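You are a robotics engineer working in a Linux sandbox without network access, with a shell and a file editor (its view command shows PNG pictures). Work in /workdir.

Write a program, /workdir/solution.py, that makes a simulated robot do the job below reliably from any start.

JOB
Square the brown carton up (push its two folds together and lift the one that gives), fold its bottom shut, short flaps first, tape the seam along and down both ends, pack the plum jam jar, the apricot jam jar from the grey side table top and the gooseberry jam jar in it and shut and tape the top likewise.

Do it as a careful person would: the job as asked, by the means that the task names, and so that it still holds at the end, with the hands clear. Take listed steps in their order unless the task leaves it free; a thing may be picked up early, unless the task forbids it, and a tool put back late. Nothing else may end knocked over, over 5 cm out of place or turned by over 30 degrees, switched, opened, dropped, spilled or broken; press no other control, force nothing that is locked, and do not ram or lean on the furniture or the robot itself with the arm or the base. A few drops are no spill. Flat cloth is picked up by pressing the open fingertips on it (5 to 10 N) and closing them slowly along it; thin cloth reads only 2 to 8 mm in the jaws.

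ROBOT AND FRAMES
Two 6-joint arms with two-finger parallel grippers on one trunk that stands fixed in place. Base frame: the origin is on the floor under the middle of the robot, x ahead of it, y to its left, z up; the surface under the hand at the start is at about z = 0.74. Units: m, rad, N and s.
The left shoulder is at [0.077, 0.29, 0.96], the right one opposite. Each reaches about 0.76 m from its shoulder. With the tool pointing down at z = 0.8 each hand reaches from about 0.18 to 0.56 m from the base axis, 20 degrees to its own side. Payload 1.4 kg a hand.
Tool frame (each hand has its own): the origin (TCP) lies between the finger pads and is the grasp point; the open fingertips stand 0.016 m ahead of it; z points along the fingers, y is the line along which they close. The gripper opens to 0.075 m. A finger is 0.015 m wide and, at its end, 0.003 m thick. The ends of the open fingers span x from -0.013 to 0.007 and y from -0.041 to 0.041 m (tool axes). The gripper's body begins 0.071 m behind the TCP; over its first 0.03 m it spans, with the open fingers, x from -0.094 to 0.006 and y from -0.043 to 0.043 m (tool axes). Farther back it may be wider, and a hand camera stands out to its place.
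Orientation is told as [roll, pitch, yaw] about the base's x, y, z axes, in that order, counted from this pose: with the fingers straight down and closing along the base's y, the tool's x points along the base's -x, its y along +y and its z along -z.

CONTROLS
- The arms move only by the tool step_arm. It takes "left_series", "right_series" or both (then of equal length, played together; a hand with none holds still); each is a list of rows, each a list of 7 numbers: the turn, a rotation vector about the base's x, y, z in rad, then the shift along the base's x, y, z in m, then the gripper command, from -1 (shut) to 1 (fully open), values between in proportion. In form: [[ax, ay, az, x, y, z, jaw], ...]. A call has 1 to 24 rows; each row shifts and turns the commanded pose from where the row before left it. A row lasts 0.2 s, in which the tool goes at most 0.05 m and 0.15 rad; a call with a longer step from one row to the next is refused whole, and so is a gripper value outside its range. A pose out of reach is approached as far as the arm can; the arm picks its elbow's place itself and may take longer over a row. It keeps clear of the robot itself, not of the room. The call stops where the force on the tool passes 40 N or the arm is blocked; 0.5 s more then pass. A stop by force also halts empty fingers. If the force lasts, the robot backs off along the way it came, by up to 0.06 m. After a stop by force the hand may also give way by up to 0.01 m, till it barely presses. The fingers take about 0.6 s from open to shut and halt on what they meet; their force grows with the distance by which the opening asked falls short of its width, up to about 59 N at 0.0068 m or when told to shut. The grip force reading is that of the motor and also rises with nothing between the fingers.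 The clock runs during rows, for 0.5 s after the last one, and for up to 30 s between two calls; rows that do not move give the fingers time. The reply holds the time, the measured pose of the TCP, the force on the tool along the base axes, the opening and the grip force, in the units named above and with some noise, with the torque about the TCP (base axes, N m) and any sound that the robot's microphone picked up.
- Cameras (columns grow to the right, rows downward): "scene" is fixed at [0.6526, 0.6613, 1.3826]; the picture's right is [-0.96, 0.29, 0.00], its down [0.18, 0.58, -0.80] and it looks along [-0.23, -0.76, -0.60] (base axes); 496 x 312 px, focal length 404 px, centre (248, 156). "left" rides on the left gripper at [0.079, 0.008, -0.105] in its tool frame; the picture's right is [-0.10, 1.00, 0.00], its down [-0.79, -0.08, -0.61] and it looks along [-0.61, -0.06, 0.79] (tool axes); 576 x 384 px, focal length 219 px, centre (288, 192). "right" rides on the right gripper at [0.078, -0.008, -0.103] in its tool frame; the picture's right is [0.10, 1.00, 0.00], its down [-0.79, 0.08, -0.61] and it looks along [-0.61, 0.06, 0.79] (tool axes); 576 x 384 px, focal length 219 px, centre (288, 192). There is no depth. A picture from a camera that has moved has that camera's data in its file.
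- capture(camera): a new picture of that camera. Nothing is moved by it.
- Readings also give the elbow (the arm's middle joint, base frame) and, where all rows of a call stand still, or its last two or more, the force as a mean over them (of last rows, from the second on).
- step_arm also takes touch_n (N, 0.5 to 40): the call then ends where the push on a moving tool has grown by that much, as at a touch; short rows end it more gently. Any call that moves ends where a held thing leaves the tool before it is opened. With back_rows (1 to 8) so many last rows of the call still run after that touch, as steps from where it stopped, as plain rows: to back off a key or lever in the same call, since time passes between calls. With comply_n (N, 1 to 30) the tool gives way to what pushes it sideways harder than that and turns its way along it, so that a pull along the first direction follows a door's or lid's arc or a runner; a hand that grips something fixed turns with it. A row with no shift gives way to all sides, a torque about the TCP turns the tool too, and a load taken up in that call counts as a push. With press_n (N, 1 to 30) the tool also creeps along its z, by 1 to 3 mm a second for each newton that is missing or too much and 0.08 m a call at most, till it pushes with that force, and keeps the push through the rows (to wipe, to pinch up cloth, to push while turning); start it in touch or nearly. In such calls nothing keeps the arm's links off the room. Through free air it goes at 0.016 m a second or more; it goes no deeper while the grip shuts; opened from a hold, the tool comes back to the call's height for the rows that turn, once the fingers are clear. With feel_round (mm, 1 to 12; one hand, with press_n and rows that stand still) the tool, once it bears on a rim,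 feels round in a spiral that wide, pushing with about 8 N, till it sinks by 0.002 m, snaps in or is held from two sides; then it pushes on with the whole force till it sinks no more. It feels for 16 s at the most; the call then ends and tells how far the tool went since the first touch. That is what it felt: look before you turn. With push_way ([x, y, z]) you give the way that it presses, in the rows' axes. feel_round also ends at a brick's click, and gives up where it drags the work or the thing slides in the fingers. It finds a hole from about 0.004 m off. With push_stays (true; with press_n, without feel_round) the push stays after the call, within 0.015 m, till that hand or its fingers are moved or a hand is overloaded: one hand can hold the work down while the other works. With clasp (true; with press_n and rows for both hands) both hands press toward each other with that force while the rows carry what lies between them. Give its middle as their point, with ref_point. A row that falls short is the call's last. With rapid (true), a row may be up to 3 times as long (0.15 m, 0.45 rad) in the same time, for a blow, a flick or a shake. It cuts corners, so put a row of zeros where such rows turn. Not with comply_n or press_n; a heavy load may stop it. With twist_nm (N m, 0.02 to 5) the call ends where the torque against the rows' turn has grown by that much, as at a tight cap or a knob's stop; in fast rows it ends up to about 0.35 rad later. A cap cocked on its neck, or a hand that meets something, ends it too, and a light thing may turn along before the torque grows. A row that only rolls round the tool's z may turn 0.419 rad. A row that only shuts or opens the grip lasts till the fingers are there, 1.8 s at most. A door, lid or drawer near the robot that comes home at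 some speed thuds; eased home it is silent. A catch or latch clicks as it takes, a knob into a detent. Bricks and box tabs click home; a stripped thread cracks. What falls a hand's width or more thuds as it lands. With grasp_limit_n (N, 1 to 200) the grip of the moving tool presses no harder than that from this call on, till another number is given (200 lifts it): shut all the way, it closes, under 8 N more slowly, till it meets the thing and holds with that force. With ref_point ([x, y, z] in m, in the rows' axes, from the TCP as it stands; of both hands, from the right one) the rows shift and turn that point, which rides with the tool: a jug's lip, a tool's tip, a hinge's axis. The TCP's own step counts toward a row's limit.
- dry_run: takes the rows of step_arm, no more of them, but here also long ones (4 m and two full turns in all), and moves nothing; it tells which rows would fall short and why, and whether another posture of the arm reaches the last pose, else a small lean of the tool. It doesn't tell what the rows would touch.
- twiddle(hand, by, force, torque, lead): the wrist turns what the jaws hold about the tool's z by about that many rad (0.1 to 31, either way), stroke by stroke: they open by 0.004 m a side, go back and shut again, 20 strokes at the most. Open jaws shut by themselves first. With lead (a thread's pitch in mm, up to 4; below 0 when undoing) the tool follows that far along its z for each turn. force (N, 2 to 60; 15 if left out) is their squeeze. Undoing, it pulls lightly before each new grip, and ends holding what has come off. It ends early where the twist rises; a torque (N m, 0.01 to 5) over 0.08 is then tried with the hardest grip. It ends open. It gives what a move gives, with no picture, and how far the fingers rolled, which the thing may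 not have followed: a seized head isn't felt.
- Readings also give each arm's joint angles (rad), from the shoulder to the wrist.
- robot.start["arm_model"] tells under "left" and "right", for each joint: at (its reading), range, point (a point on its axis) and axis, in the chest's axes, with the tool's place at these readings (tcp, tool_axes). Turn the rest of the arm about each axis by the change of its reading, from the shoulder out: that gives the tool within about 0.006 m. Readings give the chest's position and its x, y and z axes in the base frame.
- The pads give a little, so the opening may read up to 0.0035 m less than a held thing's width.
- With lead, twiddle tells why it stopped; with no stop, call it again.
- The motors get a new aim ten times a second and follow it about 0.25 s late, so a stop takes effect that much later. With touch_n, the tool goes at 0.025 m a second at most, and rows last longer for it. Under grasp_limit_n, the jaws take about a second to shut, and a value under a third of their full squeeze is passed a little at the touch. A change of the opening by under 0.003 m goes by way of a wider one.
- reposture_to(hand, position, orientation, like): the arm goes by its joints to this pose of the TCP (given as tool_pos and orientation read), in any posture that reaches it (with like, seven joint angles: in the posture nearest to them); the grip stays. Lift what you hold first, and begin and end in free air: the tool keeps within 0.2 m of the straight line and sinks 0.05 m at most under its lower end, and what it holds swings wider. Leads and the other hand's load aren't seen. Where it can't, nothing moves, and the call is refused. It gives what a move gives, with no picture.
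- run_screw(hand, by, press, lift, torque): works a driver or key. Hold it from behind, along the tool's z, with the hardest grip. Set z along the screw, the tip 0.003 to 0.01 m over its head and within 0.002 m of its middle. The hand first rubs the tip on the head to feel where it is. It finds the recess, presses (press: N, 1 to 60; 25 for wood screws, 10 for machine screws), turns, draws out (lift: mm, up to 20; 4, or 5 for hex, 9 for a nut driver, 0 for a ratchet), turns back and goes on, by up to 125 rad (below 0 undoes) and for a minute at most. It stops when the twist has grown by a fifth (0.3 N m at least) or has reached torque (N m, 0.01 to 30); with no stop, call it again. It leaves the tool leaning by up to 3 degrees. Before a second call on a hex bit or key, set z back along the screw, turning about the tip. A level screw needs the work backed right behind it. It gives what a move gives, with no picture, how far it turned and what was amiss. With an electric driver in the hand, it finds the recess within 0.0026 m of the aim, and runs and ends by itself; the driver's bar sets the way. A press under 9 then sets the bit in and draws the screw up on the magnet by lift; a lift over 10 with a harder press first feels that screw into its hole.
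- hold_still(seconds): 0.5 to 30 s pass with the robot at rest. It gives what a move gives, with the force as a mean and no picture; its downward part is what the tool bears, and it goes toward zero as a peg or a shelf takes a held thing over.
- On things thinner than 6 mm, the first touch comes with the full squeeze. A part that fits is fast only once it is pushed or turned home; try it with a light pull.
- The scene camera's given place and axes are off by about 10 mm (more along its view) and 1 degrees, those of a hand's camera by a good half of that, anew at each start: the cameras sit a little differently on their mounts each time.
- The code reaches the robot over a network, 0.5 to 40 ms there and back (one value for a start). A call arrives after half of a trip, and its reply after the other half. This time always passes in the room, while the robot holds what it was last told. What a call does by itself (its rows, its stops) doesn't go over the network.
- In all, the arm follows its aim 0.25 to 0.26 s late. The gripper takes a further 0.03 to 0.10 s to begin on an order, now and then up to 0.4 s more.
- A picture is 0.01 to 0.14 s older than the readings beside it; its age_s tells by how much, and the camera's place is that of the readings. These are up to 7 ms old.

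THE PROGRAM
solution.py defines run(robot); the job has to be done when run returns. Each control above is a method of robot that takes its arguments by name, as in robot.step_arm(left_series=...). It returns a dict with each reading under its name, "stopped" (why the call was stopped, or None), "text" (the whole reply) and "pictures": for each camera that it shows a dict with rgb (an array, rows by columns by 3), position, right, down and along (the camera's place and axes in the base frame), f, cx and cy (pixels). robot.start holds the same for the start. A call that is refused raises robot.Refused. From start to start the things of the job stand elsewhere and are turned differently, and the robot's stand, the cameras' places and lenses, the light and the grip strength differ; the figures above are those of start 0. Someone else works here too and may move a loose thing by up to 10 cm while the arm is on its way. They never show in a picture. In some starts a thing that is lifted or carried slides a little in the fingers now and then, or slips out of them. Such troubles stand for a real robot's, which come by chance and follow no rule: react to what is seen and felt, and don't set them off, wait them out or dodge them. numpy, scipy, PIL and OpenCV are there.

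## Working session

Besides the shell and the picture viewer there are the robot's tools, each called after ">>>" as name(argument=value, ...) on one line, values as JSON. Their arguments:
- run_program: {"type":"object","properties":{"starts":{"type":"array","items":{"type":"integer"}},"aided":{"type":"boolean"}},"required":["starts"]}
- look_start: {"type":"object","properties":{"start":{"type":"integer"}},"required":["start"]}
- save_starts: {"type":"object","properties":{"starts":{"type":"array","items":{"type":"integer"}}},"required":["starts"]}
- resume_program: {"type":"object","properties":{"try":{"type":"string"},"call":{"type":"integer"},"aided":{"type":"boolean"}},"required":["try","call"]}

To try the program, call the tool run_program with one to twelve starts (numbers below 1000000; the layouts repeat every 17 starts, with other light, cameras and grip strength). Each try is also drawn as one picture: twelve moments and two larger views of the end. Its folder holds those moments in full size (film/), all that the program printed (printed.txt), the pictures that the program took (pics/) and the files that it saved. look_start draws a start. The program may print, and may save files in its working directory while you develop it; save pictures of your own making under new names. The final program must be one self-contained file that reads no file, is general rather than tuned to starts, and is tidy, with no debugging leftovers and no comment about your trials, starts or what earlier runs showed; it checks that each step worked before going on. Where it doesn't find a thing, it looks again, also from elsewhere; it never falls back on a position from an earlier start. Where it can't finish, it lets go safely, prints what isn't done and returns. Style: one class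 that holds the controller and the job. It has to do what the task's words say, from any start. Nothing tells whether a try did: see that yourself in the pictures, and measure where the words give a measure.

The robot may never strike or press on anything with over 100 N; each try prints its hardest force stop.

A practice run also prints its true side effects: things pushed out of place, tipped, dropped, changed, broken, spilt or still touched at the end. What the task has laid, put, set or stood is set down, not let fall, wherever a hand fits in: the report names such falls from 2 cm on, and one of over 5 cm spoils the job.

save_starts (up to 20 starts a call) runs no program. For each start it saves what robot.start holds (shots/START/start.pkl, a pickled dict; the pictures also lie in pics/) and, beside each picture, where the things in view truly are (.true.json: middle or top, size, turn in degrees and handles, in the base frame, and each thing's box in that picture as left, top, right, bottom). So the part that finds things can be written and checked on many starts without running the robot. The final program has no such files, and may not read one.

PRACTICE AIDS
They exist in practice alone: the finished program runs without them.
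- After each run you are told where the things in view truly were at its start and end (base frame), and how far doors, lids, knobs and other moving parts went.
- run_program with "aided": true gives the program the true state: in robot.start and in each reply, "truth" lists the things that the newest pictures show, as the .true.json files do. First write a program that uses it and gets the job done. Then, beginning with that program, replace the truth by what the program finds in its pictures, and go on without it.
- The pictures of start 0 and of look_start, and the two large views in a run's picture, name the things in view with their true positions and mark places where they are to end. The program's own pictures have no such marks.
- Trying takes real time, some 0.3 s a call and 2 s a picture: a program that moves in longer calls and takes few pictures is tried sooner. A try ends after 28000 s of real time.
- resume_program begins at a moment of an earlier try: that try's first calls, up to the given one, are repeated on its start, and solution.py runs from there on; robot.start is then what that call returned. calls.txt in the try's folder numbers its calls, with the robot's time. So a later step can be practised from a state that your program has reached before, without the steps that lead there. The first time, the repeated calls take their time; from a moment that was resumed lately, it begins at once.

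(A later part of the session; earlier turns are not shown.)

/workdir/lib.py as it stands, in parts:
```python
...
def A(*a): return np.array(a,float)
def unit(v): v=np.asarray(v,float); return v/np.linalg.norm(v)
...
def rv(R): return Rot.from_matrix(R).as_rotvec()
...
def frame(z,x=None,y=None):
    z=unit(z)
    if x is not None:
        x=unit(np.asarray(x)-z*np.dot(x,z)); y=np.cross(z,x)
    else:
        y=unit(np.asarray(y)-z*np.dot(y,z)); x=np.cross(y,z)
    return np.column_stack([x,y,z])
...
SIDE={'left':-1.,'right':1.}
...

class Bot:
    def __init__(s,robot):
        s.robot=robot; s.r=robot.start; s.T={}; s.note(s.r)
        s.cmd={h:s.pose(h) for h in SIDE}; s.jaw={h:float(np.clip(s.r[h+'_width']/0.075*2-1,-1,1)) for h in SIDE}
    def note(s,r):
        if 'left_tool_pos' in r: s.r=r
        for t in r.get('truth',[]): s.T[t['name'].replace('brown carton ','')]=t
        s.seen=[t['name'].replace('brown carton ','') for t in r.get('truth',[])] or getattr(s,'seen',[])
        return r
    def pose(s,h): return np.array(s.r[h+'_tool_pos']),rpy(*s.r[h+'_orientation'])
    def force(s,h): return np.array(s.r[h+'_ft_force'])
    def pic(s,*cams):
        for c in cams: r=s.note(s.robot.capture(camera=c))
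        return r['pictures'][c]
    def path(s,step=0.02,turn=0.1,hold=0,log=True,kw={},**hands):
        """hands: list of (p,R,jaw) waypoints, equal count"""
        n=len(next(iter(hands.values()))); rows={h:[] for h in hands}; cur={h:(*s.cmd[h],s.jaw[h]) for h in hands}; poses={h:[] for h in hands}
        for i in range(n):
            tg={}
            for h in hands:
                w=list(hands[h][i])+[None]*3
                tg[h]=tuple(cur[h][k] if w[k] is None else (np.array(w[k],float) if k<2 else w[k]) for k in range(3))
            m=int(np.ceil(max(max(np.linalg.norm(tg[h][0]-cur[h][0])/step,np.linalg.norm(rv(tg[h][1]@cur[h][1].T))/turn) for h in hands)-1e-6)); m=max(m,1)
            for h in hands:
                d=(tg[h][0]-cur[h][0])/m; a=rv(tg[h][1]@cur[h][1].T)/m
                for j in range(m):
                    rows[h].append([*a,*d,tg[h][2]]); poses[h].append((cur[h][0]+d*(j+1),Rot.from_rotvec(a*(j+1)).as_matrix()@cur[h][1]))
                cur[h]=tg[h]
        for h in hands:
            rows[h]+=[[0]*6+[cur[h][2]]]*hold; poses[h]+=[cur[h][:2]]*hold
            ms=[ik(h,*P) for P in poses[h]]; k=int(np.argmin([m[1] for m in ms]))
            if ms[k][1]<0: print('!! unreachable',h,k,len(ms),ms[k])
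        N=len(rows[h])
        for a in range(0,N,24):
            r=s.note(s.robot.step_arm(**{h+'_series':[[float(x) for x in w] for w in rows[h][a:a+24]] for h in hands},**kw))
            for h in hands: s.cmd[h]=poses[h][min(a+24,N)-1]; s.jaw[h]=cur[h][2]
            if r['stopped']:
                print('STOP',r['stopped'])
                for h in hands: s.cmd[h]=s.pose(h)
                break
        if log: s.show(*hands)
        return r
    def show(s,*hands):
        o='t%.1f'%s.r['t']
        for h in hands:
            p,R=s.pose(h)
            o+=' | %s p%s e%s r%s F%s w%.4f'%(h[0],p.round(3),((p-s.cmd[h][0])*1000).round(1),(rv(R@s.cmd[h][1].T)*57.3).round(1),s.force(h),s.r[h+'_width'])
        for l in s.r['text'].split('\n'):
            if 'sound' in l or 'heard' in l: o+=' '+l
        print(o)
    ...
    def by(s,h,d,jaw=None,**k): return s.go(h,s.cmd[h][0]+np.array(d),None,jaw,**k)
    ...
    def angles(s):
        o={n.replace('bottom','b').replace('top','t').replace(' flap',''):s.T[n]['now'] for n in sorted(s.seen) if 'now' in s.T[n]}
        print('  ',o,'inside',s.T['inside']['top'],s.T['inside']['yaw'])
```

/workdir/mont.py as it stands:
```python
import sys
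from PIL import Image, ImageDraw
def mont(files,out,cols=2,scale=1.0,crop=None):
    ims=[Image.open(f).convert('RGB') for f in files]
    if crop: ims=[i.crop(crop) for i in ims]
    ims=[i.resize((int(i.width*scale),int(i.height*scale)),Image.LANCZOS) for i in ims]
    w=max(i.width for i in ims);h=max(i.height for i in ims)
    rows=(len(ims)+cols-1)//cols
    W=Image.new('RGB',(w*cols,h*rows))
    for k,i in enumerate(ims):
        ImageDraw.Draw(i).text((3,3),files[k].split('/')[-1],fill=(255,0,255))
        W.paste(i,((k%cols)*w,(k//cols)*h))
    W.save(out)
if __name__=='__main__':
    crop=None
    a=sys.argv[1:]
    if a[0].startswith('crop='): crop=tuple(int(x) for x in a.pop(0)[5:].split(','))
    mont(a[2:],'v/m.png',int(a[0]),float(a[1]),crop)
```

>>> run_program(starts=[0])

```text
start 0: the program ran to its end; ended at 21 s after 14 calls; force stops 0; side effects: none; picture: runs/003_start0/film.png
truly, at the start (base frame, m): brown carton middle [0.425, -0.12, 0.742], turned -135.0 degrees; plum jam jar middle [0.693, 0.174, 0.771], turned -81.0 degrees; brown carton inside top [0.395, -0.09, 0.813], turned -135.0 degrees; apricot jam jar middle [0.568, 0.063, 0.771], turned 64.0 degrees; gooseberry jam jar middle [0.657, -0.061, 0.771], turned 150.0 degrees; brown carton back bottom flap middle [0.267, -0.159, 0.751], turned to 0.0 degrees (shut 90.0, open 0.0); brown carton back wall middle [0.326, -0.218, 0.751], turned to 178.0 degrees (shut 90.0, open 0.0); brown carton front bottom flap middle [0.366, -0.06, 0.742], turned to 0.0 degrees (shut 90.0, open 0.0); brown carton left bottom flap middle [0.39, -0.042, 0.748], turned to 0.0 degrees (shut 90.0, open 0.0); brown carton left wall middle [0.446, -0.099, 0.748], turned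 to 2.0 degrees (shut 90.0, open 0.0); brown carton back top flap middle [0.385, -0.278, 0.751], turned to 0.0 degrees (shut 90.0, open 0.0); brown carton front top flap middle [0.484, -0.179, 0.742], turned to 0.0 degrees (shut 90.0, open 0.0); brown carton left top flap middle [0.503, -0.155, 0.748], turned to 0.0 degrees (shut 90.0, open 0.0); red tape gun middle [0.247, -0.416, 0.769], turned -40.0 degrees; carton leaflet middle [0.632, -0.392, 0.873], turned -135.0 degrees
truly, at the end (base frame, m): brown carton middle [0.425, -0.12, 0.742], turned -135.0 degrees; plum jam jar middle [0.693, 0.174, 0.771], turned -81.0 degrees; brown carton inside top [0.395, -0.09, 0.813], turned -135.0 degrees; apricot jam jar middle [0.568, 0.063, 0.771], turned 64.0 degrees; gooseberry jam jar middle [0.657, -0.061, 0.771], turned 150.0 degrees; brown carton left wall middle [0.446, -0.099, 0.748], turned to 2.0 degrees (shut 90.0, open 0.0); brown carton left bottom flap middle [0.39, -0.042, 0.748], turned to 0.0 degrees (shut 90.0, open 0.0); brown carton left top flap middle [0.503, -0.155, 0.748], turned to 0.0 degrees (shut 90.0, open 0.0); brown carton front bottom flap middle [0.366, -0.06, 0.742], turned to 0.0 degrees (shut 90.0, open 0.0); brown carton front top flap middle [0.484, -0.179, 0.742], turned to 0.0 degrees (shut 90.0, open 0.0); brown carton back wall middle [0.326, -0.218, 0.751], turned to 178.0 degrees (shut 90.0, open 0.0); brown carton back bottom flap middle [0.267, -0.159, 0.751], turned to 0.0 degrees (shut 90.0, open 0.0); brown carton back top flap middle [0.385, -0.278, 0.751], turned to 0.0 degrees (shut 90.0, open 0.0); carton leaflet middle [0.632, -0.392, 0.873], turned -135.0 degrees; red tape gun middle [0.247, -0.416, 0.769], turned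 -40.0 degrees
truly, parts that move: brown carton back bottom flap turns from 90 (shut) to 0 (open) degrees: 0 at the start, 0 to 0 on the way, 0 at the end; brown carton back wall turns from 90 (shut) to 0 (open) degrees: 178 at the start, 178 to 178 on the way, 178 at the end; brown carton front bottom flap turns from 90 (shut) to 0 (open) degrees: 0 at the start, 0 to 0 on the way, 0 at the end; brown carton left bottom flap turns from 90 (shut) to 0 (open) degrees: 0 at the start, 0 to 0 on the way, 0 at the end; brown carton left wall turns from 90 (shut) to 0 (open) degrees: 2 at the start, 2 to 2 on the way, 2 at the end; brown carton back top flap turns from 90 (shut) to 0 (open) degrees: 0 at the start, 0 to 0 on the way, 0 at the end; brown carton front top flap turns from 90 (shut) to 0 (open) degrees: 0 at the start, 0 to 0 on the way, 0 at the end; brown carton left top flap turns from 90 (shut) to 0 (open) degrees: 0 at the start, 0 to 0 on the way, 0 at the end
t4.6 | r p[ 0.419 -0.12   0.901] e[-1.2 -0.5  1. ] r[ 0.2  0.2 -0.1] F[-4.9 -1.3  0.5] w0.0000 | l p[0.418 0.03  0.922] e[-2.1  0.5  2.3] r[ 0.1 -0.3 -0. ] F[-3.4  0.8  2.4] w0.0750
t6.8 | r p[ 0.42  -0.121  0.899] e[ 0.  -1.2 -0.8] r[-0.1  0.2  0.2] F[4.8 2.9 0.3] w0.0000
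t8.6 | r p[ 0.42  -0.12   0.899] e[-0.5 -0.1 -1. ] r[-0.1  0.4  0.2] F[7.3 1.5 1. ] w0.0000
t11.2 | r p[ 0.419 -0.12   0.898] e[-1.  -0.5 -2. ] r[-0.2  0.5  0.2] F[0.4 0.2 0.8] w0.0746
t18.3 | r p[ 0.42  -0.122  0.898] e[ 0.  -2.2 -2.3] r[-0.1  0.4 -0.3] F[8.7 5.6 0.5] w0.0000
t21.0 | r p[ 0.42  -0.122  0.897] e[-0.3 -2.2 -2.6] r[-0.3  0.4 -0.3] F[ 1.2  1.3 -0.8] w0.0750
```

```bash
cd /workdir; python3 mont.py crop=110,0,470,260 3 1.8 $(ls runs/003_start0/pics/*left.png | tail -6)
```

```text
(no output)
```

View /workdir/v/m.png

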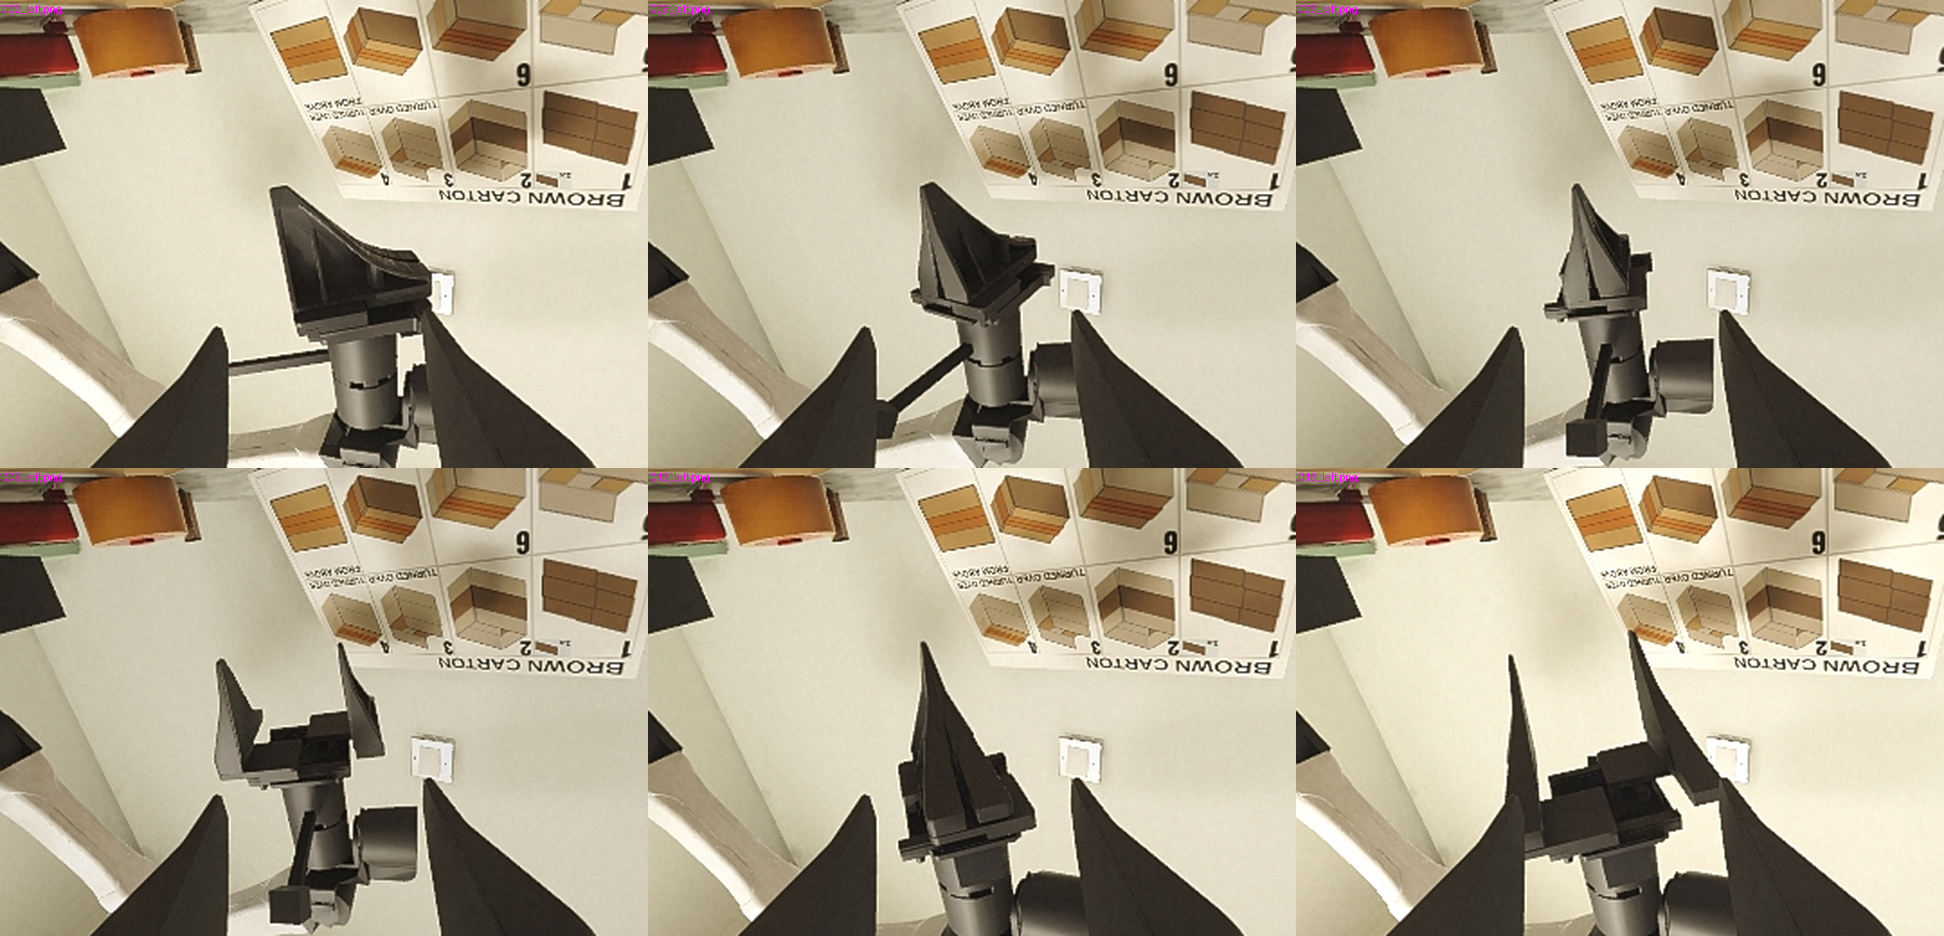

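```bash
cd /workdir; cat > solution.py <<'E'
import sys; sys.path.insert(0,'/workdir')
from lib import *
def run(robot):
    b=Bot(robot)
    F=A(0.425,-0.12,0.74); u=A(1,1,0)/2**.5; v=A(1,-1,0)/2**.5
    tl=0.55
    RL=frame(v*np.sin(tl)-UP*np.cos(tl),x=-v)
    RR=frame(u*np.sin(0.3)-UP*np.cos(0.3),x=-u)
    pl=F+u*0.118+UP*0.06-v*0.01; pr=F-u*0.258+UP*0.06
    b.path(left=[(pl+UP*0.08,RL,-1),(pl,)],right=[(pr+UP*0.08,RR,-1),(pr,)])
    b.pic('scene')
    for h in SIDE:
        b.by(h,-UP*0.06,step=0.004,kw=dict(touch_n=4))
        b.by(h,UP*0.002)
    b.pic('scene','left','right')
    for i in range(10):
        b.path(left=[(b.cmd['left'][0]-u*0.002,)],right=[(b.cmd['right'][0]+u*0.002,)]); b.angles()
    b.pic('scene','left','right')
E
```

```text
(no output)
```

>>> run_program(starts=[0], aided=true)

```text
start 0: the program ran to its end; ended at 15 s after 22 calls; force stops 0; side effects: none; picture: runs/004_start0/film.png
truly, at the start (base frame, m): brown carton middle [0.425, -0.12, 0.742], turned -135.0 degrees; plum jam jar middle [0.693, 0.174, 0.771], turned -81.0 degrees; brown carton inside top [0.395, -0.09, 0.813], turned -135.0 degrees; apricot jam jar middle [0.568, 0.063, 0.771], turned 64.0 degrees; gooseberry jam jar middle [0.657, -0.061, 0.771], turned 150.0 degrees; brown carton back bottom flap middle [0.267, -0.159, 0.751], turned to 0.0 degrees (shut 90.0, open 0.0); brown carton back wall middle [0.326, -0.218, 0.751], turned to 178.0 degrees (shut 90.0, open 0.0); brown carton front bottom flap middle [0.366, -0.06, 0.742], turned to 0.0 degrees (shut 90.0, open 0.0); brown carton left bottom flap middle [0.39, -0.042, 0.748], turned to 0.0 degrees (shut 90.0, open 0.0); brown carton left wall middle [0.446, -0.099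, 0.748], turned to 2.0 degrees (shut 90.0, open 0.0); brown carton back top flap middle [0.385, -0.278, 0.751], turned to 0.0 degrees (shut 90.0, open 0.0); brown carton front top flap middle [0.484, -0.179, 0.742], turned to 0.0 degrees (shut 90.0, open 0.0); brown carton left top flap middle [0.503, -0.155, 0.748], turned to 0.0 degrees (shut 90.0, open 0.0); red tape gun middle [0.247, -0.416, 0.769], turned -40.0 degrees; carton leaflet middle [0.632, -0.392, 0.873], turned -135.0 degrees
truly, at the end (base frame, m): brown carton middle [0.425, -0.12, 0.742], turned -135.0 degrees; plum jam jar middle [0.693, 0.174, 0.771], turned -81.0 degrees; brown carton inside top [0.395, -0.09, 0.813], turned -135.0 degrees; apricot jam jar middle [0.568, 0.063, 0.771], turned 64.0 degrees; gooseberry jam jar middle [0.657, -0.061, 0.771], turned 150.0 degrees; brown carton right wall middle [0.304, -0.24, 0.744], turned to 2.0 degrees (shut 90.0, open 0.0); brown carton left wall middle [0.446, -0.099, 0.748], turned to 2.0 degrees (shut 90.0, open 0.0); brown carton left bottom flap middle [0.39, -0.042, 0.748], turned to 0.0 degrees (shut 90.0, open 0.0); brown carton back wall middle [0.326, -0.218, 0.751], turned to 178.0 degrees (shut 90.0, open 0.0); brown carton right top flap middle [0.361, -0.296, 0.744], turned to -0.0 degrees (shut 90.0, open 0.0); brown carton right bottom flap middle [0.248, -0.183, 0.744], turned to -0.0 degrees (shut 90.0, open 0.0); brown carton left top flap middle [0.503, -0.155, 0.748], turned to 0.0 degrees (shut 90.0, open 0.0); brown carton front bottom flap middle [0.366, -0.06, 0.742], turned to 0.0 degrees (shut 90.0, open 0.0); brown carton back top flap middle [0.385, -0.278, 0.751], turned to 0.0 degrees (shut 90.0, open 0.0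); brown carton back bottom flap middle [0.267, -0.159, 0.751], turned to 0.0 degrees (shut 90.0, open 0.0); red tape gun middle [0.247, -0.416, 0.769], turned -40.0 degrees
truly, parts that move: brown carton back bottom flap turns from 90 (shut) to 0 (open) degrees: 0 at the start, 0 to 0 on the way, 0 at the end; brown carton back wall turns from 90 (shut) to 0 (open) degrees: 178 at the start, 178 to 178 on the way, 178 at the end; brown carton front bottom flap turns from 90 (shut) to 0 (open) degrees: 0 at the start, 0 to 0 on the way, 0 at the end; brown carton left bottom flap turns from 90 (shut) to 0 (open) degrees: 0 at the start, 0 to 0 on the way, 0 at the end; brown carton left wall turns from 90 (shut) to 0 (open) degrees: 2 at the start, 2 to 2 on the way, 2 at the end; brown carton back top flap turns from 90 (shut) to 0 (open) degrees: 0 at the start, 0 to 0 on the way, 0 at the end; brown carton front top flap turns from 90 (shut) to 0 (open) degrees: 0 at the start, 0 to 0 on the way, 0 at the end; brown carton left top flap turns from 90 (shut) to 0 (open) degrees: 0 at the start, 0 to 0 on the way, 0 at the end
.0, 'front b': 0.0, 'left b': 0.0, 'left t': 0.0, 'left wall': 2.0, 'right b': -0.0, 'right t': -0.0, 'right wall': 2.0} inside [0.395, -0.09, 0.813] -135.0
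t11.5 | l p[ 0.492 -0.034  0.802] e[-1.8  2.2 -5.1] r[ 0.4  0.4 -0.3] F[ 8.9 -6.1 -2.8] w0.0000 | r p[ 0.249 -0.298  0.8  ] e[-1.8 -1.2 -0.1] r[ 0.2  0.2 -0. ] F[-0.4  0.3  0.9] w0.0000
   {'back b': 0.0, 'back t': 0.0, 'back wall': 178.0, 'front b': 0.0, 'left b': 0.0, 'left t': 0.0, 'left wall': 2.0, 'right b': -0.0, 'right t': -0.0, 'right wall': 2.0} inside [0.395, -0.09, 0.813] -135.0
t12.3 | l p[ 0.49  -0.035  0.801] e[-2.3  2.7 -6.1] r[ 0.4  0.6 -0.3] F[ 3.2 -1.6 -0.5] w0.0000 | r p[ 0.25  -0.296  0.8  ] e[-1.8 -1.2  0.1] r[0.3 0.1 0.1] F[-1.2 -0.2  1.9] w0.0000
   {'back b': 0.0, 'back t': 0.0, 'back wall': 178.0, 'front b': 0.0, 'left b': 0.0, 'left t': 0.0, 'left wall': 2.0, 'right b': -0.0, 'right t': -0.0, 'right wall': 2.0} inside [0.395, -0.09, 0.813] -135.0
t13.0 | l p[ 0.489 -0.037  0.801] e[-2.1  2.  -6. ] r[ 0.3  0.5 -0.4] F[ 6.6 -3.2 -0.9] w0.0000 | r p[ 0.252 -0.295  0.8  ] e[-1.4 -1.4  0.2] r[0.2 0.1 0.1] F[-0.4 -1.2 -1.4] w0.0000
   {'back b': 0.0, 'back t': 0.0, 'back wall': 178.0, 'front b': 0.0, 'left b': 0.0, 'left t': 0.0, 'left wall': 2.0, 'right b': -0.0, 'right t': -0.0, 'right wall': 2.0} inside [0.395, -0.09, 0.813] -135.0
t13.8 | l p[ 0.487 -0.038  0.8  ] e[-2.3  3.2 -6.7] r[ 0.4  0.6 -0.4] F[ 1.9 -1.9  0.3] w0.0000 | r p[ 0.253 -0.292  0.799] e[-2.2 -0.4 -0.3] r[0.3 0.1 0.1] F[-0.8 -1.5 -2.1] w0.0000
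   {'back b': 0.0, 'back t': 0.0, 'back wall': 178.0, 'front b': 0.0, 'left b': 0.0, 'left t': 0.0, 'left wall': 2.0, 'right b': -0.0, 'right t': -0.0, 'right wall': 2.0} inside [0.395, -0.09, 0.813] -135.0
t14.5 | l p[ 0.486 -0.039  0.8  ] e[-1.9  2.7 -6.6] r[ 0.4  0.6 -0.4] F[ 2.9 -0.6 -0.7] w0.0000 | r p[ 0.254 -0.291  0.799] e[-2.4 -0.  -0.5] r[0.3 0.1 0.1] F[-1.  -0.3  0.7] w0.0000
   {'back b': 0.0, 'back t': 0.0, 'back wall': 178.0, 'front b': 0.0, 'left b': 0.0, 'left t': 0.0, 'left wall': 2.0, 'right b': -0.0, 'right t': -0.0, 'right wall': 2.0} inside [0.395, -0.09, 0.813] -135.0
t15.2 | l p[ 0.486 -0.04   0.8  ] e[-1.1  3.4 -6.5] r[ 0.4  0.6 -0.4] F[ 1.5  0.1 -0.8] w0.0000 | r p[ 0.257 -0.29   0.8  ] e[-0.9 -0.3  0.2] r[0.3 0.  0. ] F[-1.2 -1.6  1. ] w0.0000
   {'back b': 0.0, 'back t': 0.0, 'back wall': 178.0, 'front b': 0.0, 'left b': 0.0, 'left t': 0.0, 'left wall': 2.0, 'right b': -0.0, 'right t': -0.0, 'right wall': 2.0} inside [0.395, -0.09, 0.813] -135.0
```

```bash
cd /workdir; head -8 runs/004_start0/printed.txt
```

```text
t4.2 | l p[ 0.5   -0.03   0.806] e[-1.  -0.5  6.2] r[-0.2 -0.   0.2] F[-1.4  1.4  2.9] w0.0000 | r p[ 0.244 -0.304  0.799] e[ 1.4 -1.3 -0.8] r[-0.1 -0.1  0. ] F[-1.   1.5  4.1] w0.0000
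STOP stopped in row 2 (left hand): the force on the tool changed by as much as was asked; the commanded pose now lies on the row's line, as far along as the tool got
t5.1 | l p[ 0.501 -0.029  0.805] e[0. 0. 0.] r[0. 0. 0.] F[ 1.4 -1.1 -0.7] w0.0000
t5.9 | l p[ 0.5   -0.029  0.805] e[-0.4  0.6 -2.2] r[ 0.1  0.  -0.1] F[ 4.3 -4.1 -1.8] w0.0000
STOP stopped in row 2 (right hand): the force on the tool changed by as much as was asked; the commanded pose now lies on the row's line, as far along as the tool got
t6.9 | r p[ 0.244 -0.303  0.798] e[0. 0. 0.] r[0. 0. 0.] F[-0.7 -0.6 -0.7] w0.0000
t7.7 | r p[ 0.243 -0.304  0.799] e[-0.8 -0.5 -0.3] r[-0.   0.2 -0.1] F[ 3.3  0.8 -2.4] w0.0000
t8.5 | l p[ 0.499 -0.03   0.804] e[ 0.   1.3 -3. ] r[ 0.2  0.1 -0.2] F[ 1.6 -0.5  0. ] w0.0000 | r p[ 0.244 -0.303  0.8  ] e[-1.3 -0.8  0.4] r[-0.   0.  -0.1] F[-0.8 -0.3 -1.3] w0.0000
```

```bash
cd /workdir; python3 - <<'E'
s=open('lib.py').read()
s=s.replace("""        if log: s.show(*hands)
        return r
""","""        pickle.dump(({h:s.cmd[h] for h in SIDE},{k:v for k,v in r.items() if k!='pictures'}),open('data.pkl','ab'))
        if log: s.show(*hands)
        return r
""")
s=s.replace("""o+=' | %s p%s e%s r%s F%s w%.4f'%(h[0],p.round(3),((p-s.cmd[h][0])*1000).round(1),(rv(R@s.cmd[h][1].T)*57.3).round(1),s.force(h),s.r[h+'_width'])""",
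"""o+=' |%s p%s e%s r%s F%s w%.1f'%(h[0],f(s.loc(p)*1000),f(s.dir(p-s.cmd[h][0])*1000),f(s.dir(rv(R@s.cmd[h][1].T))*57.3),f(s.dir(s.force(h))),s.r[h+'_width']*1000)""")
s=s.replace("""class Bot:
""","""def f(v,d=0): return '('+','.join('%.*f'%(d,x+0.) for x in np.round(v,d))+')'
class Bot:
    O=np.zeros(3); M=np.eye(3)
    def loc(s,p): return s.M.T@(np.asarray(p)-s.O)
    def dir(s,d): return s.M.T@np.asarray(d)
""")
s=s.replace("""        print('  ',o,'inside',s.T['inside']['top'],s.T['inside']['yaw'])""",
"""        o=' '.join('%s%s:%d'%(n[0],n.split()[1][0],a) for n,a in o.items())
        print('   ',o,'in',f(s.loc(s.T['inside']['top'])*1000),s.T['inside']['yaw'])""")
open('lib.py','w').write(s)
E
cat > solution.py <<'E'
import sys; sys.path.insert(0,'/workdir')
from lib import *
def run(robot):
    b=Bot(robot)
    F=A(0.425,-0.12,0.74); u=A(1,1,0)/2**.5; v=A(1,-1,0)/2**.5
    b.O=F; b.M=np.column_stack([u,v,UP])
    tl=0.55
    RL=frame(v*np.sin(tl)-UP*np.cos(tl),x=-v)
    RR=frame(u*np.sin(0.3)-UP*np.cos(0.3),x=-u)
    pl=F+u*0.118+UP*0.06-v*0.01; pr=F-u*0.262+UP*0.06
    b.path(left=[(pl+UP*0.08,RL,-1),(pl,)],right=[(pr+UP*0.08,RR,-1),(pr,)])
    for d in (0.03,0.01,0.01,0.01,0.005):
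        b.path(left=[(b.cmd['left'][0]-UP*d,)],right=[(b.cmd['right'][0]-UP*d,)],step=0.005)
    b.path(right=[(b.cmd['right'][0]+UP*0.018,)],left=[(b.cmd['left'][0]+UP*0.008,)])
    b.pic('scene','left','right')
    for i in range(5):
        b.path(left=[(b.cmd['left'][0]-u*0.006,)],right=[(b.cmd['right'][0]+u*0.005,)],step=0.003); b.angles()
    b.pic('scene','left','right')
E
```

```text
(no output)
```

>>> run_program(starts=[0], aided=true)

```text
start 0: the program ran to its end; ended at 14 s after 18 calls; force stops 0; side effects: jam carton left is still touched; picture: runs/005_start0/film.png
truly, at the start (base frame, m): brown carton middle [0.425, -0.12, 0.742], turned -135.0 degrees; plum jam jar middle [0.693, 0.174, 0.771], turned -81.0 degrees; brown carton inside top [0.395, -0.09, 0.813], turned -135.0 degrees; apricot jam jar middle [0.568, 0.063, 0.771], turned 64.0 degrees; gooseberry jam jar middle [0.657, -0.061, 0.771], turned 150.0 degrees; brown carton back bottom flap middle [0.267, -0.159, 0.751], turned to 0.0 degrees (shut 90.0, open 0.0); brown carton back wall middle [0.326, -0.218, 0.751], turned to 178.0 degrees (shut 90.0, open 0.0); brown carton front bottom flap middle [0.366, -0.06, 0.742], turned to 0.0 degrees (shut 90.0, open 0.0); brown carton left bottom flap middle [0.39, -0.042, 0.748], turned to 0.0 degrees (shut 90.0, open 0.0); brown carton left wall middle [0.446, -0.099, 0.748], turned to 2.0 degrees (shut 90.0, open 0.0); brown carton back top flap middle [0.385, -0.278, 0.751], turned to 0.0 degrees (shut 90.0, open 0.0); brown carton front top flap middle [0.484, -0.179, 0.742], turned to 0.0 degrees (shut 90.0, open 0.0); brown carton left top flap middle [0.503, -0.155, 0.748], turned to 0.0 degrees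 (shut 90.0, open 0.0); red tape gun middle [0.247, -0.416, 0.769], turned -40.0 degrees; carton leaflet middle [0.632, -0.392, 0.873], turned -135.0 degrees
truly, at the end (base frame, m): brown carton middle [0.425, -0.12, 0.742], turned -135.0 degrees; plum jam jar middle [0.693, 0.174, 0.771], turned -81.0 degrees; brown carton inside top [0.395, -0.091, 0.813], turned -135.0 degrees; apricot jam jar middle [0.568, 0.063, 0.771], turned 64.0 degrees; gooseberry jam jar middle [0.657, -0.061, 0.771], turned 150.0 degrees; brown carton left wall middle [0.446, -0.099, 0.748], turned to 2.0 degrees (shut 90.0, open 0.0); brown carton right wall middle [0.304, -0.24, 0.744], turned to 2.0 degrees (shut 90.0, open 0.0); brown carton left bottom flap middle [0.39, -0.042, 0.748], turned to 0.0 degrees (shut 90.0, open 0.0); brown carton back wall middle [0.325, -0.219, 0.751], turned to 178.0 degrees (shut 90.0, open 0.0); brown carton right bottom flap middle [0.247, -0.183, 0.744], turned to -0.0 degrees (shut 90.0, open 0.0); brown carton left top flap middle [0.502, -0.156, 0.748], turned to 0.0 degrees (shut 90.0, open 0.0); brown carton front bottom flap middle [0.365, -0.061, 0.742], turned to 0.0 degrees (shut 90.0, open 0.0); brown carton right top flap middle [0.36, -0.297, 0.744], turned to -0.0 degrees (shut 90.0, open 0.0); brown carton back bottom flap middle [0.266, -0.159, 0.751], turned to 0.0 degrees (shut 90.0, open 0.0); brown carton back top flap middle [0.384, -0.278, 0.751], turned to 0.0 degrees (shut 90.0, open 0.0); brown carton front top flap middle [0.484, -0.18, 0.742], turned to 0.0 degrees (shut 90.0, open 0.0)
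truly, parts that move: brown carton back bottom flap turns from 90 (shut) to 0 (open) degrees: 0 at the start, 0 to 0 on the way, 0 at the end; brown carton back wall turns from 90 (shut) to 0 (open) degrees: 178 at the start, 178 to 178 on the way, 178 at the end; brown carton front bottom flap turns from 90 (shut) to 0 (open) degrees: 0 at the start, 0 to 0 on the way, 0 at the end; brown carton left bottom flap turns from 90 (shut) to 0 (open) degrees: 0 at the start, 0 to 0 on the way, 0 at the end; brown carton left wall turns from 90 (shut) to 0 (open) degrees: 2 at the start, 2 to 2 on the way, 2 at the end; brown carton back top flap turns from 90 (shut) to 0 (open) degrees: 0 at the start, 0 to 0 on the way, 0 at the end; brown carton front top flap turns from 90 (shut) to 0 (open) degrees: 0 at the start, 0 to 0 on the way, 0 at the end; brown carton left top flap turns from 90 (shut) to 0 (open) degrees: 0 at the start, 0 to 0 on the way, 0 at the end
t4.2 |l p(117,-11,66) e(-1,-1,6) r(0,0,0) F(0,-1,2) w0.0 |r p(-261,1,60) e(1,1,-1) r(0,0,0) F(0,0,4) w0.0
t5.5 |l p(117,-8,46) e(-1,2,16) r(0,0,0) F(2,7,0) w0.0 |r p(-262,0,46) e(0,0,16) r(0,0,0) F(0,0,1) w0.0
t6.3 |l p(118,-9,40) e(0,1,20) r(0,0,0) F(0,1,2) w0.0 |r p(-262,0,46) e(0,0,26) r(0,0,0) F(0,1,0) w0.0
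t7.0 |l p(118,-9,35) e(0,1,25) r(0,0,0) F(-1,-3,2) w0.0 |r p(-262,-1,46) e(0,-1,36) r(0,0,0) F(-1,0,2) w0.0
t7.8 |l p(118,-9,29) e(0,1,29) r(0,0,0) F(1,1,1) w0.0 |r p(-262,-1,46) e(0,-1,46) r(0,0,0) F(0,0,2) w0.0
t8.5 |l p(118,-9,26) e(0,1,31) r(0,0,0) F(0,0,0) w0.0 |r p(-262,-1,46) e(0,-1,51) r(0,0,0) F(-1,2,1) w0.0
t9.2 |r p(-263,-2,62) e(-1,-2,49) r(0,0,0) F(0,1,-3) w0.0 |l p(118,-11,26) e(0,-1,23) r(0,0,0) F(0,2,0) w0.0
t10.3 |l p(115,-13,25) e(3,-3,22) r(0,0,0) F(1,0,0) w0.0 |r p(-258,-3,63) e(-1,-3,50) r(0,0,0) F(-1,0,0) w0.0
    bb:0 bt:0 bw:178 fb:0 lb:0 lt:0 lw:2 rb:0 rt:0 rw:2 in (0,-42,73) -135.0
t11.2 |l p(106,-12,25) e(0,-2,22) r(1,0,0) F(-1,-7,0) w0.0 |r p(-253,-3,64) e(-1,-3,51) r(1,0,0) F(0,2,-1) w0.0
    bb:0 bt:0 bw:178 fb:0 lb:0 lt:0 lw:2 rb:0 rt:0 rw:2 in (0,-42,73) -135.0
t12.2 |l p(100,-11,25) e(0,-1,22) r(0,0,0) F(1,3,-1) w0.0 |r p(-249,-3,64) e(-2,-3,51) r(1,0,0) F(-2,-1,1) w0.0
    bb:0 bw:178 fb:0 ft:0 lb:0 lt:0 lw:2 rb:0 rt:0 rw:2 in (0,-42,73) -135.0
t13.1 |l p(95,-11,25) e(1,-1,22) r(0,0,0) F(0,2,0) w0.0 |r p(-245,-4,63) e(-3,-4,50) r(1,0,0) F(-2,1,0) w0.0
    bb:0 bw:178 fb:0 ft:0 lb:0 lt:0 lw:2 rb:0 rt:0 rw:2 in (0,-42,73) -135.0
t14.1 |l p(91,-11,25) e(3,-1,22) r(0,0,0) F(1,3,0) w0.0 |r p(-239,-4,63) e(-2,-4,50) r(1,0,0) F(-2,-2,0) w0.0
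    bb:0 bt:0 bw:178 fb:0 ft:0 lb:0 lt:0 lw:2 rb:0 rt:0 rw:2 in (-1,-42,73) -135.0
```

```bash
cd /workdir; cat > rd.py <<'E'
from lib import *
def load(run):
    import glob
    fh=open(glob.glob(f'runs/{run:03d}_*/data.pkl')[0],'rb'); D=[]
    while True:
        try: D.append(pickle.load(fh))
        except EOFError: return D
E
python3 - <<'E'
from rd import *
D=load(5)
for c,r in D[1:4]:
    print([l for l in r['text'].split('\n') if not l.startswith(('left_','right_','chest'))], r['left_joint angles'],r['right_joint angles'])
E
python3 mont.py 2 1.5 $(ls runs/005_start0/pics/*scene.png | tail -1) $(ls runs/005_start0/pics/*left.png | tail -1)
```

```text
['t: 5.5', "right hand out of reach, approached as far as the arm can: row 4 (row 4: the arm would meet the robot's body; short by 0.005 m and 0.0 rad)", "left joints allow a turn about the tool's z of: [1.92, -2.269]", "right joints allow a turn about the tool's z of: [2.618, -0.873]"] [0.632, 0.939, 0.0, 1.292, 0.36, 1.496, -0.131] [-0.058, -0.084, 0.0, 2.765, 0.262, 1.351, -0.82]
['t: 6.3', "right hand out of reach, approached as far as the arm can: row 1 (row 1: the arm would meet the robot's body; short by 0.004 m and 0.0 rad)", "left joints allow a turn about the tool's z of: [1.92, -2.269]", "right joints allow a turn about the tool's z of: [2.618, -0.873]"] [0.628, 0.948, 0.0, 1.297, 0.347, 1.496, -0.133] [-0.056, -0.084, 0.0, 2.765, 0.262, 1.351, -0.82]
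['t: 7.0', "right hand out of reach, approached as far as the arm can: row 1 (row 1: the arm would meet the robot's body; short by 0.006 m and 0.0 rad)", "left joints allow a turn about the tool's z of: [1.92, -2.269]", "right joints allow a turn about the tool's z of: [2.618, -0.873]"] [0.63, 0.958, 0.0, 1.299, 0.333, 1.496, -0.133] [-0.056, -0.084, 0.0, 2.765, 0.262, 1.351, -0.82]
```

View /workdir/v/m.png

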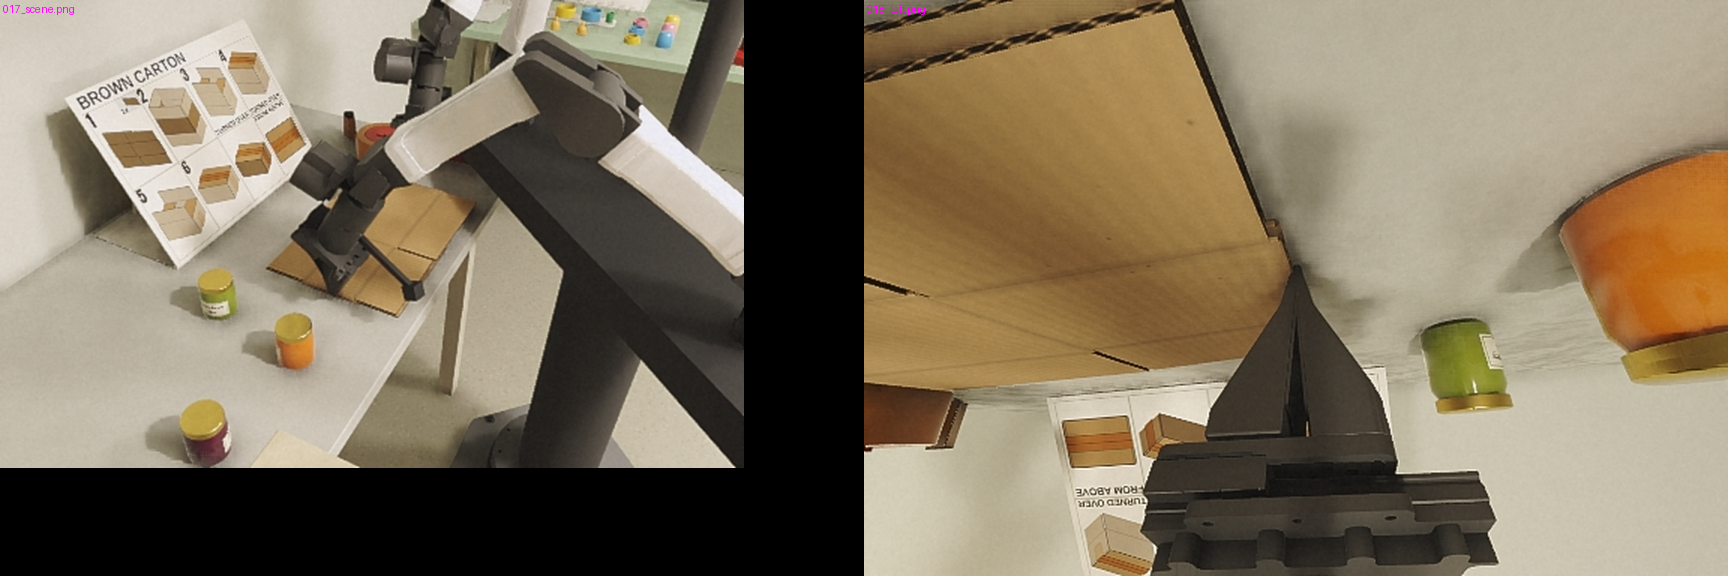

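```bash
cd /workdir; cat > viz.py <<'E'
from lib import *
import cv2
def cam(f):
    c=json.load(open(f.replace('.png','.json'))); c={k:np.array(v) for k,v in c.items()}; c['rgb']=cv2.imread(f)[:,:,::-1].copy(); return c
def proj(c,P):
    d=np.asarray(P,float)-c['position']; z=d@c['along']
    return np.stack([c['cx']+c['f']*(d@c['right'])/z,c['cy']+c['f']*(d@c['down'])/z],-1)
def ray(c,px):
    px=np.asarray(px,float); return c['along']+np.multiply.outer((px[...,0]-c['cx'])/c['f'],c['right'])+np.multiply.outer((px[...,1]-c['cy'])/c['f'],c['down'])
def back(c,px,z):
    d=ray(c,px); return c['position']+d*((z-c['position'][2])/d[...,2])[...,None]
def boxedges(lo,hi):
    E=[]
    for a in range(3):
        for i in (0,1):
            for j in (0,1):
                p=np.zeros(3);q=np.zeros(3);b,c=(a+1)%3,(a+2)%3
                p[a]=lo[a];q[a]=hi[a];p[b]=q[b]=(lo,hi)[i][b];p[c]=q[c]=(lo,hi)[j][c];E.append((p,q))
    return E
def draw(c,E,s=2,col=(0,255,0),im=None):
    if im is None: im=cv2.resize(c['rgb'],None,fx=s,fy=s,interpolation=cv2.INTER_CUBIC)
    for p,q in E:
        P=np.linspace(p,q,12); ok=(P-c['position'])@c['along']>0.01
        if ok.sum()>1: cv2.polylines(im,[np.clip(proj(c,P[ok])*s*16,-1e6,1e6).astype(np.int32)],False,col,1,cv2.LINE_AA,4)
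    return im
def save(ims,cols=2,out='v/m.png'):
    h=max(i.shape[0] for i in ims);w=max(i.shape[1] for i in ims); rows=(len(ims)+cols-1)//cols
    W=np.zeros((h*rows,w*cols,3),np.uint8)
    for k,i in enumerate(ims): W[k//cols*h:k//cols*h+i.shape[0],k%cols*w:k%cols*w+i.shape[1]]=i
    cv2.imwrite(out,W[:,:,::-1])
def ortho(c,O,u,v,lo,hi,res=0.001):
    a=np.arange(lo[0],hi[0],res); b=np.arange(lo[1],hi[1],res)
    P=O+a[None,:,None]*u+b[:,None,None]*v; m=proj(c,P).astype(np.float32)-0.5
    m[(P-c['position'])@c['along']<0.01]=-10
    return cv2.remap(c['rgb'],m[...,0],m[...,1],cv2.INTER_CUBIC)
E
python3 - <<'E'
from viz import *
ims=[]
for i in (0,8,15,6):
    c=cam(f'shots/{i}/pics/000_scene.png'); ims.append(draw(c,boxedges((-0.1,-0.38,0.85),(0.12,0.38,0.89)),1.5))
save(ims)
E
```

```text
(no output)
```

View /workdir/v/m.png

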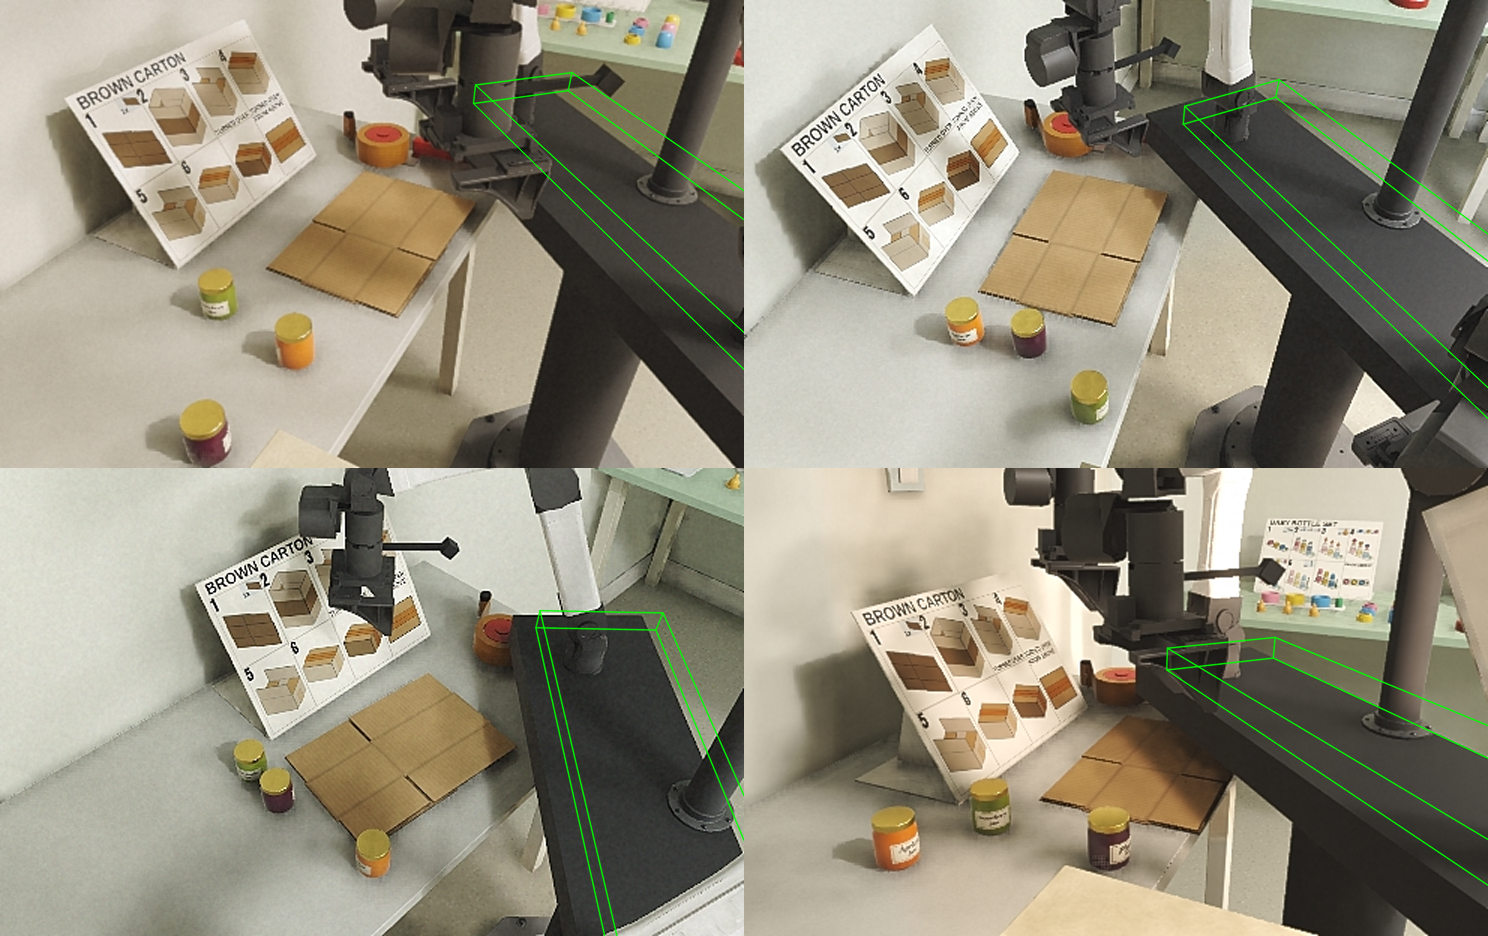

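```bash
cd /workdir; cat >> viz.py <<'E'
def tri(obs):
    M=np.zeros((3,3));b=np.zeros(3)
    for c,px in obs:
        d=unit(ray(c,px)); Q=np.eye(3)-np.outer(d,d); M+=Q; b+=Q@c['position']
    return np.linalg.solve(M,b)
E
python3 - <<'E'
from viz import *
C={i:cam(f'shots/{i}/pics/000_scene.png') for i in (0,8,15,6,9,2)}
print(tri([(C[8],(269.3,77.3)),(C[15],(342,98.7)),(C[6],(262.7,127))]))
ims=[draw(C[i],boxedges((-0.06,-0.38,0.84),(0.18,0.38,0.89)),1.3) for i in (8,15,6,2)]
save(ims)
E
```

```text
[ 0.1648 -0.4135  0.8598]
```

View /workdir/v/m.png

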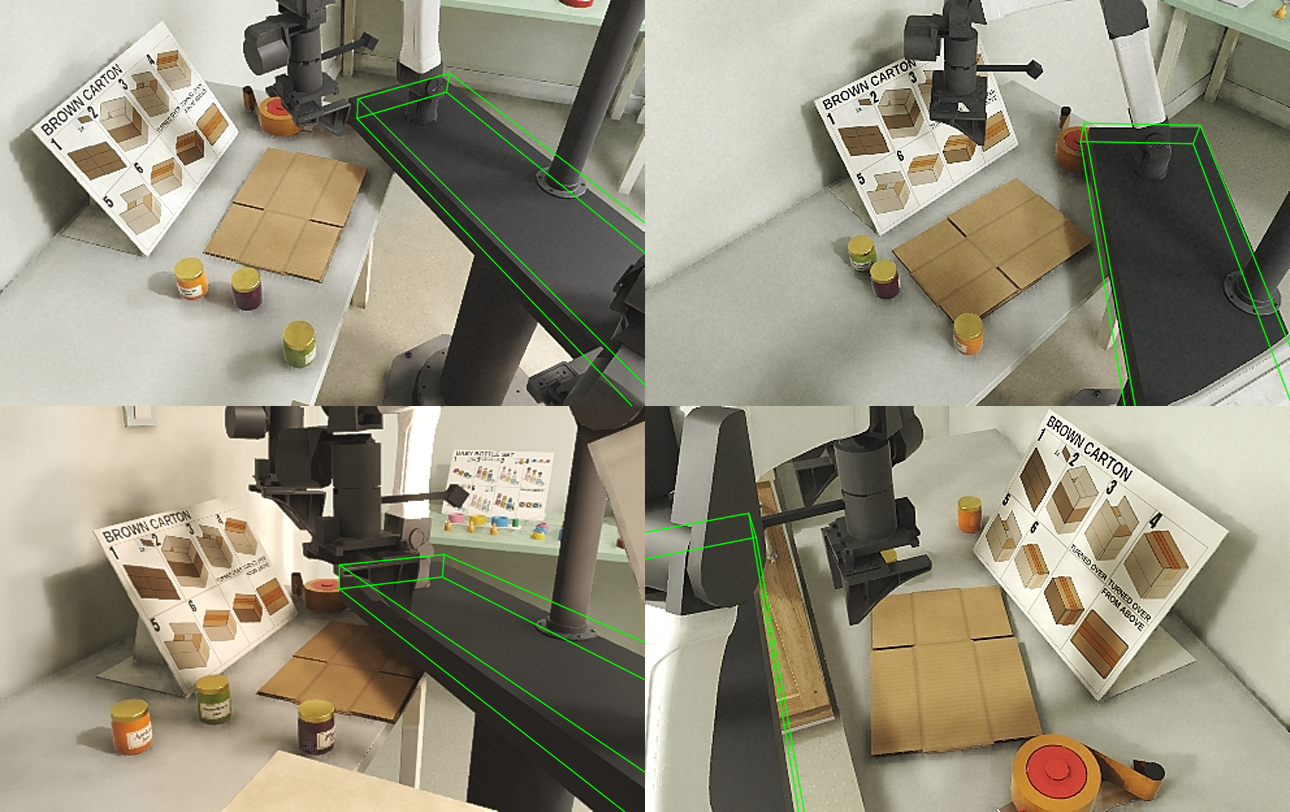

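```bash
cd /workdir; python3 - <<'E'
s=open('lib.py').read()
s=s.replace("""            if r['stopped']:
                print('STOP',r['stopped'])""","""            short=[l for l in r['text'].split('\\n') if 'out of reach' in l]
            if r['stopped'] or short:
                print('STOP',str(r['stopped'])[:150],short)""")
open('lib.py','w').write(s)
E
cat > solution.py <<'E'
import sys; sys.path.insert(0,'/workdir')
from lib import *
def run(robot):
    b=Bot(robot)
    F=A(0.425,-0.12,0.74); u=A(1,1,0)/2**.5; v=A(1,-1,0)/2**.5
    b.O=F; b.M=np.column_stack([u,v,UP])
    tl=0.55
    RL=frame(v*np.sin(tl)-UP*np.cos(tl)-0.2*u,x=-v)
    RR=frame(u*np.sin(0.25)-UP*np.cos(0.25),x=-v)
    pl=F+u*0.122+UP*0.06-v*0.01; pr=F-u*0.262+UP*0.06
    b.path(left=[(pl+UP*0.08,RL,-1),(pl,)],right=[(pr+UP*0.08,RR,-1),(pr,)],log=0)
    for d in (0.04,0.01,0.01):
        b.path(left=[(b.cmd['left'][0]-UP*d,)],right=[(b.cmd['right'][0]-UP*d,)],step=0.005)
    b.path(right=[(b.cmd['right'][0]+UP*0.012,)],left=[(b.cmd['left'][0]+UP*0.004,)])
    for i in range(5):
        b.path(left=[(b.cmd['left'][0]-u*0.006,)],right=[(b.cmd['right'][0]+u*0.005,)],step=0.003); b.angles()
    b.pic('scene','left','right')
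E
```

```text
(no output)
```

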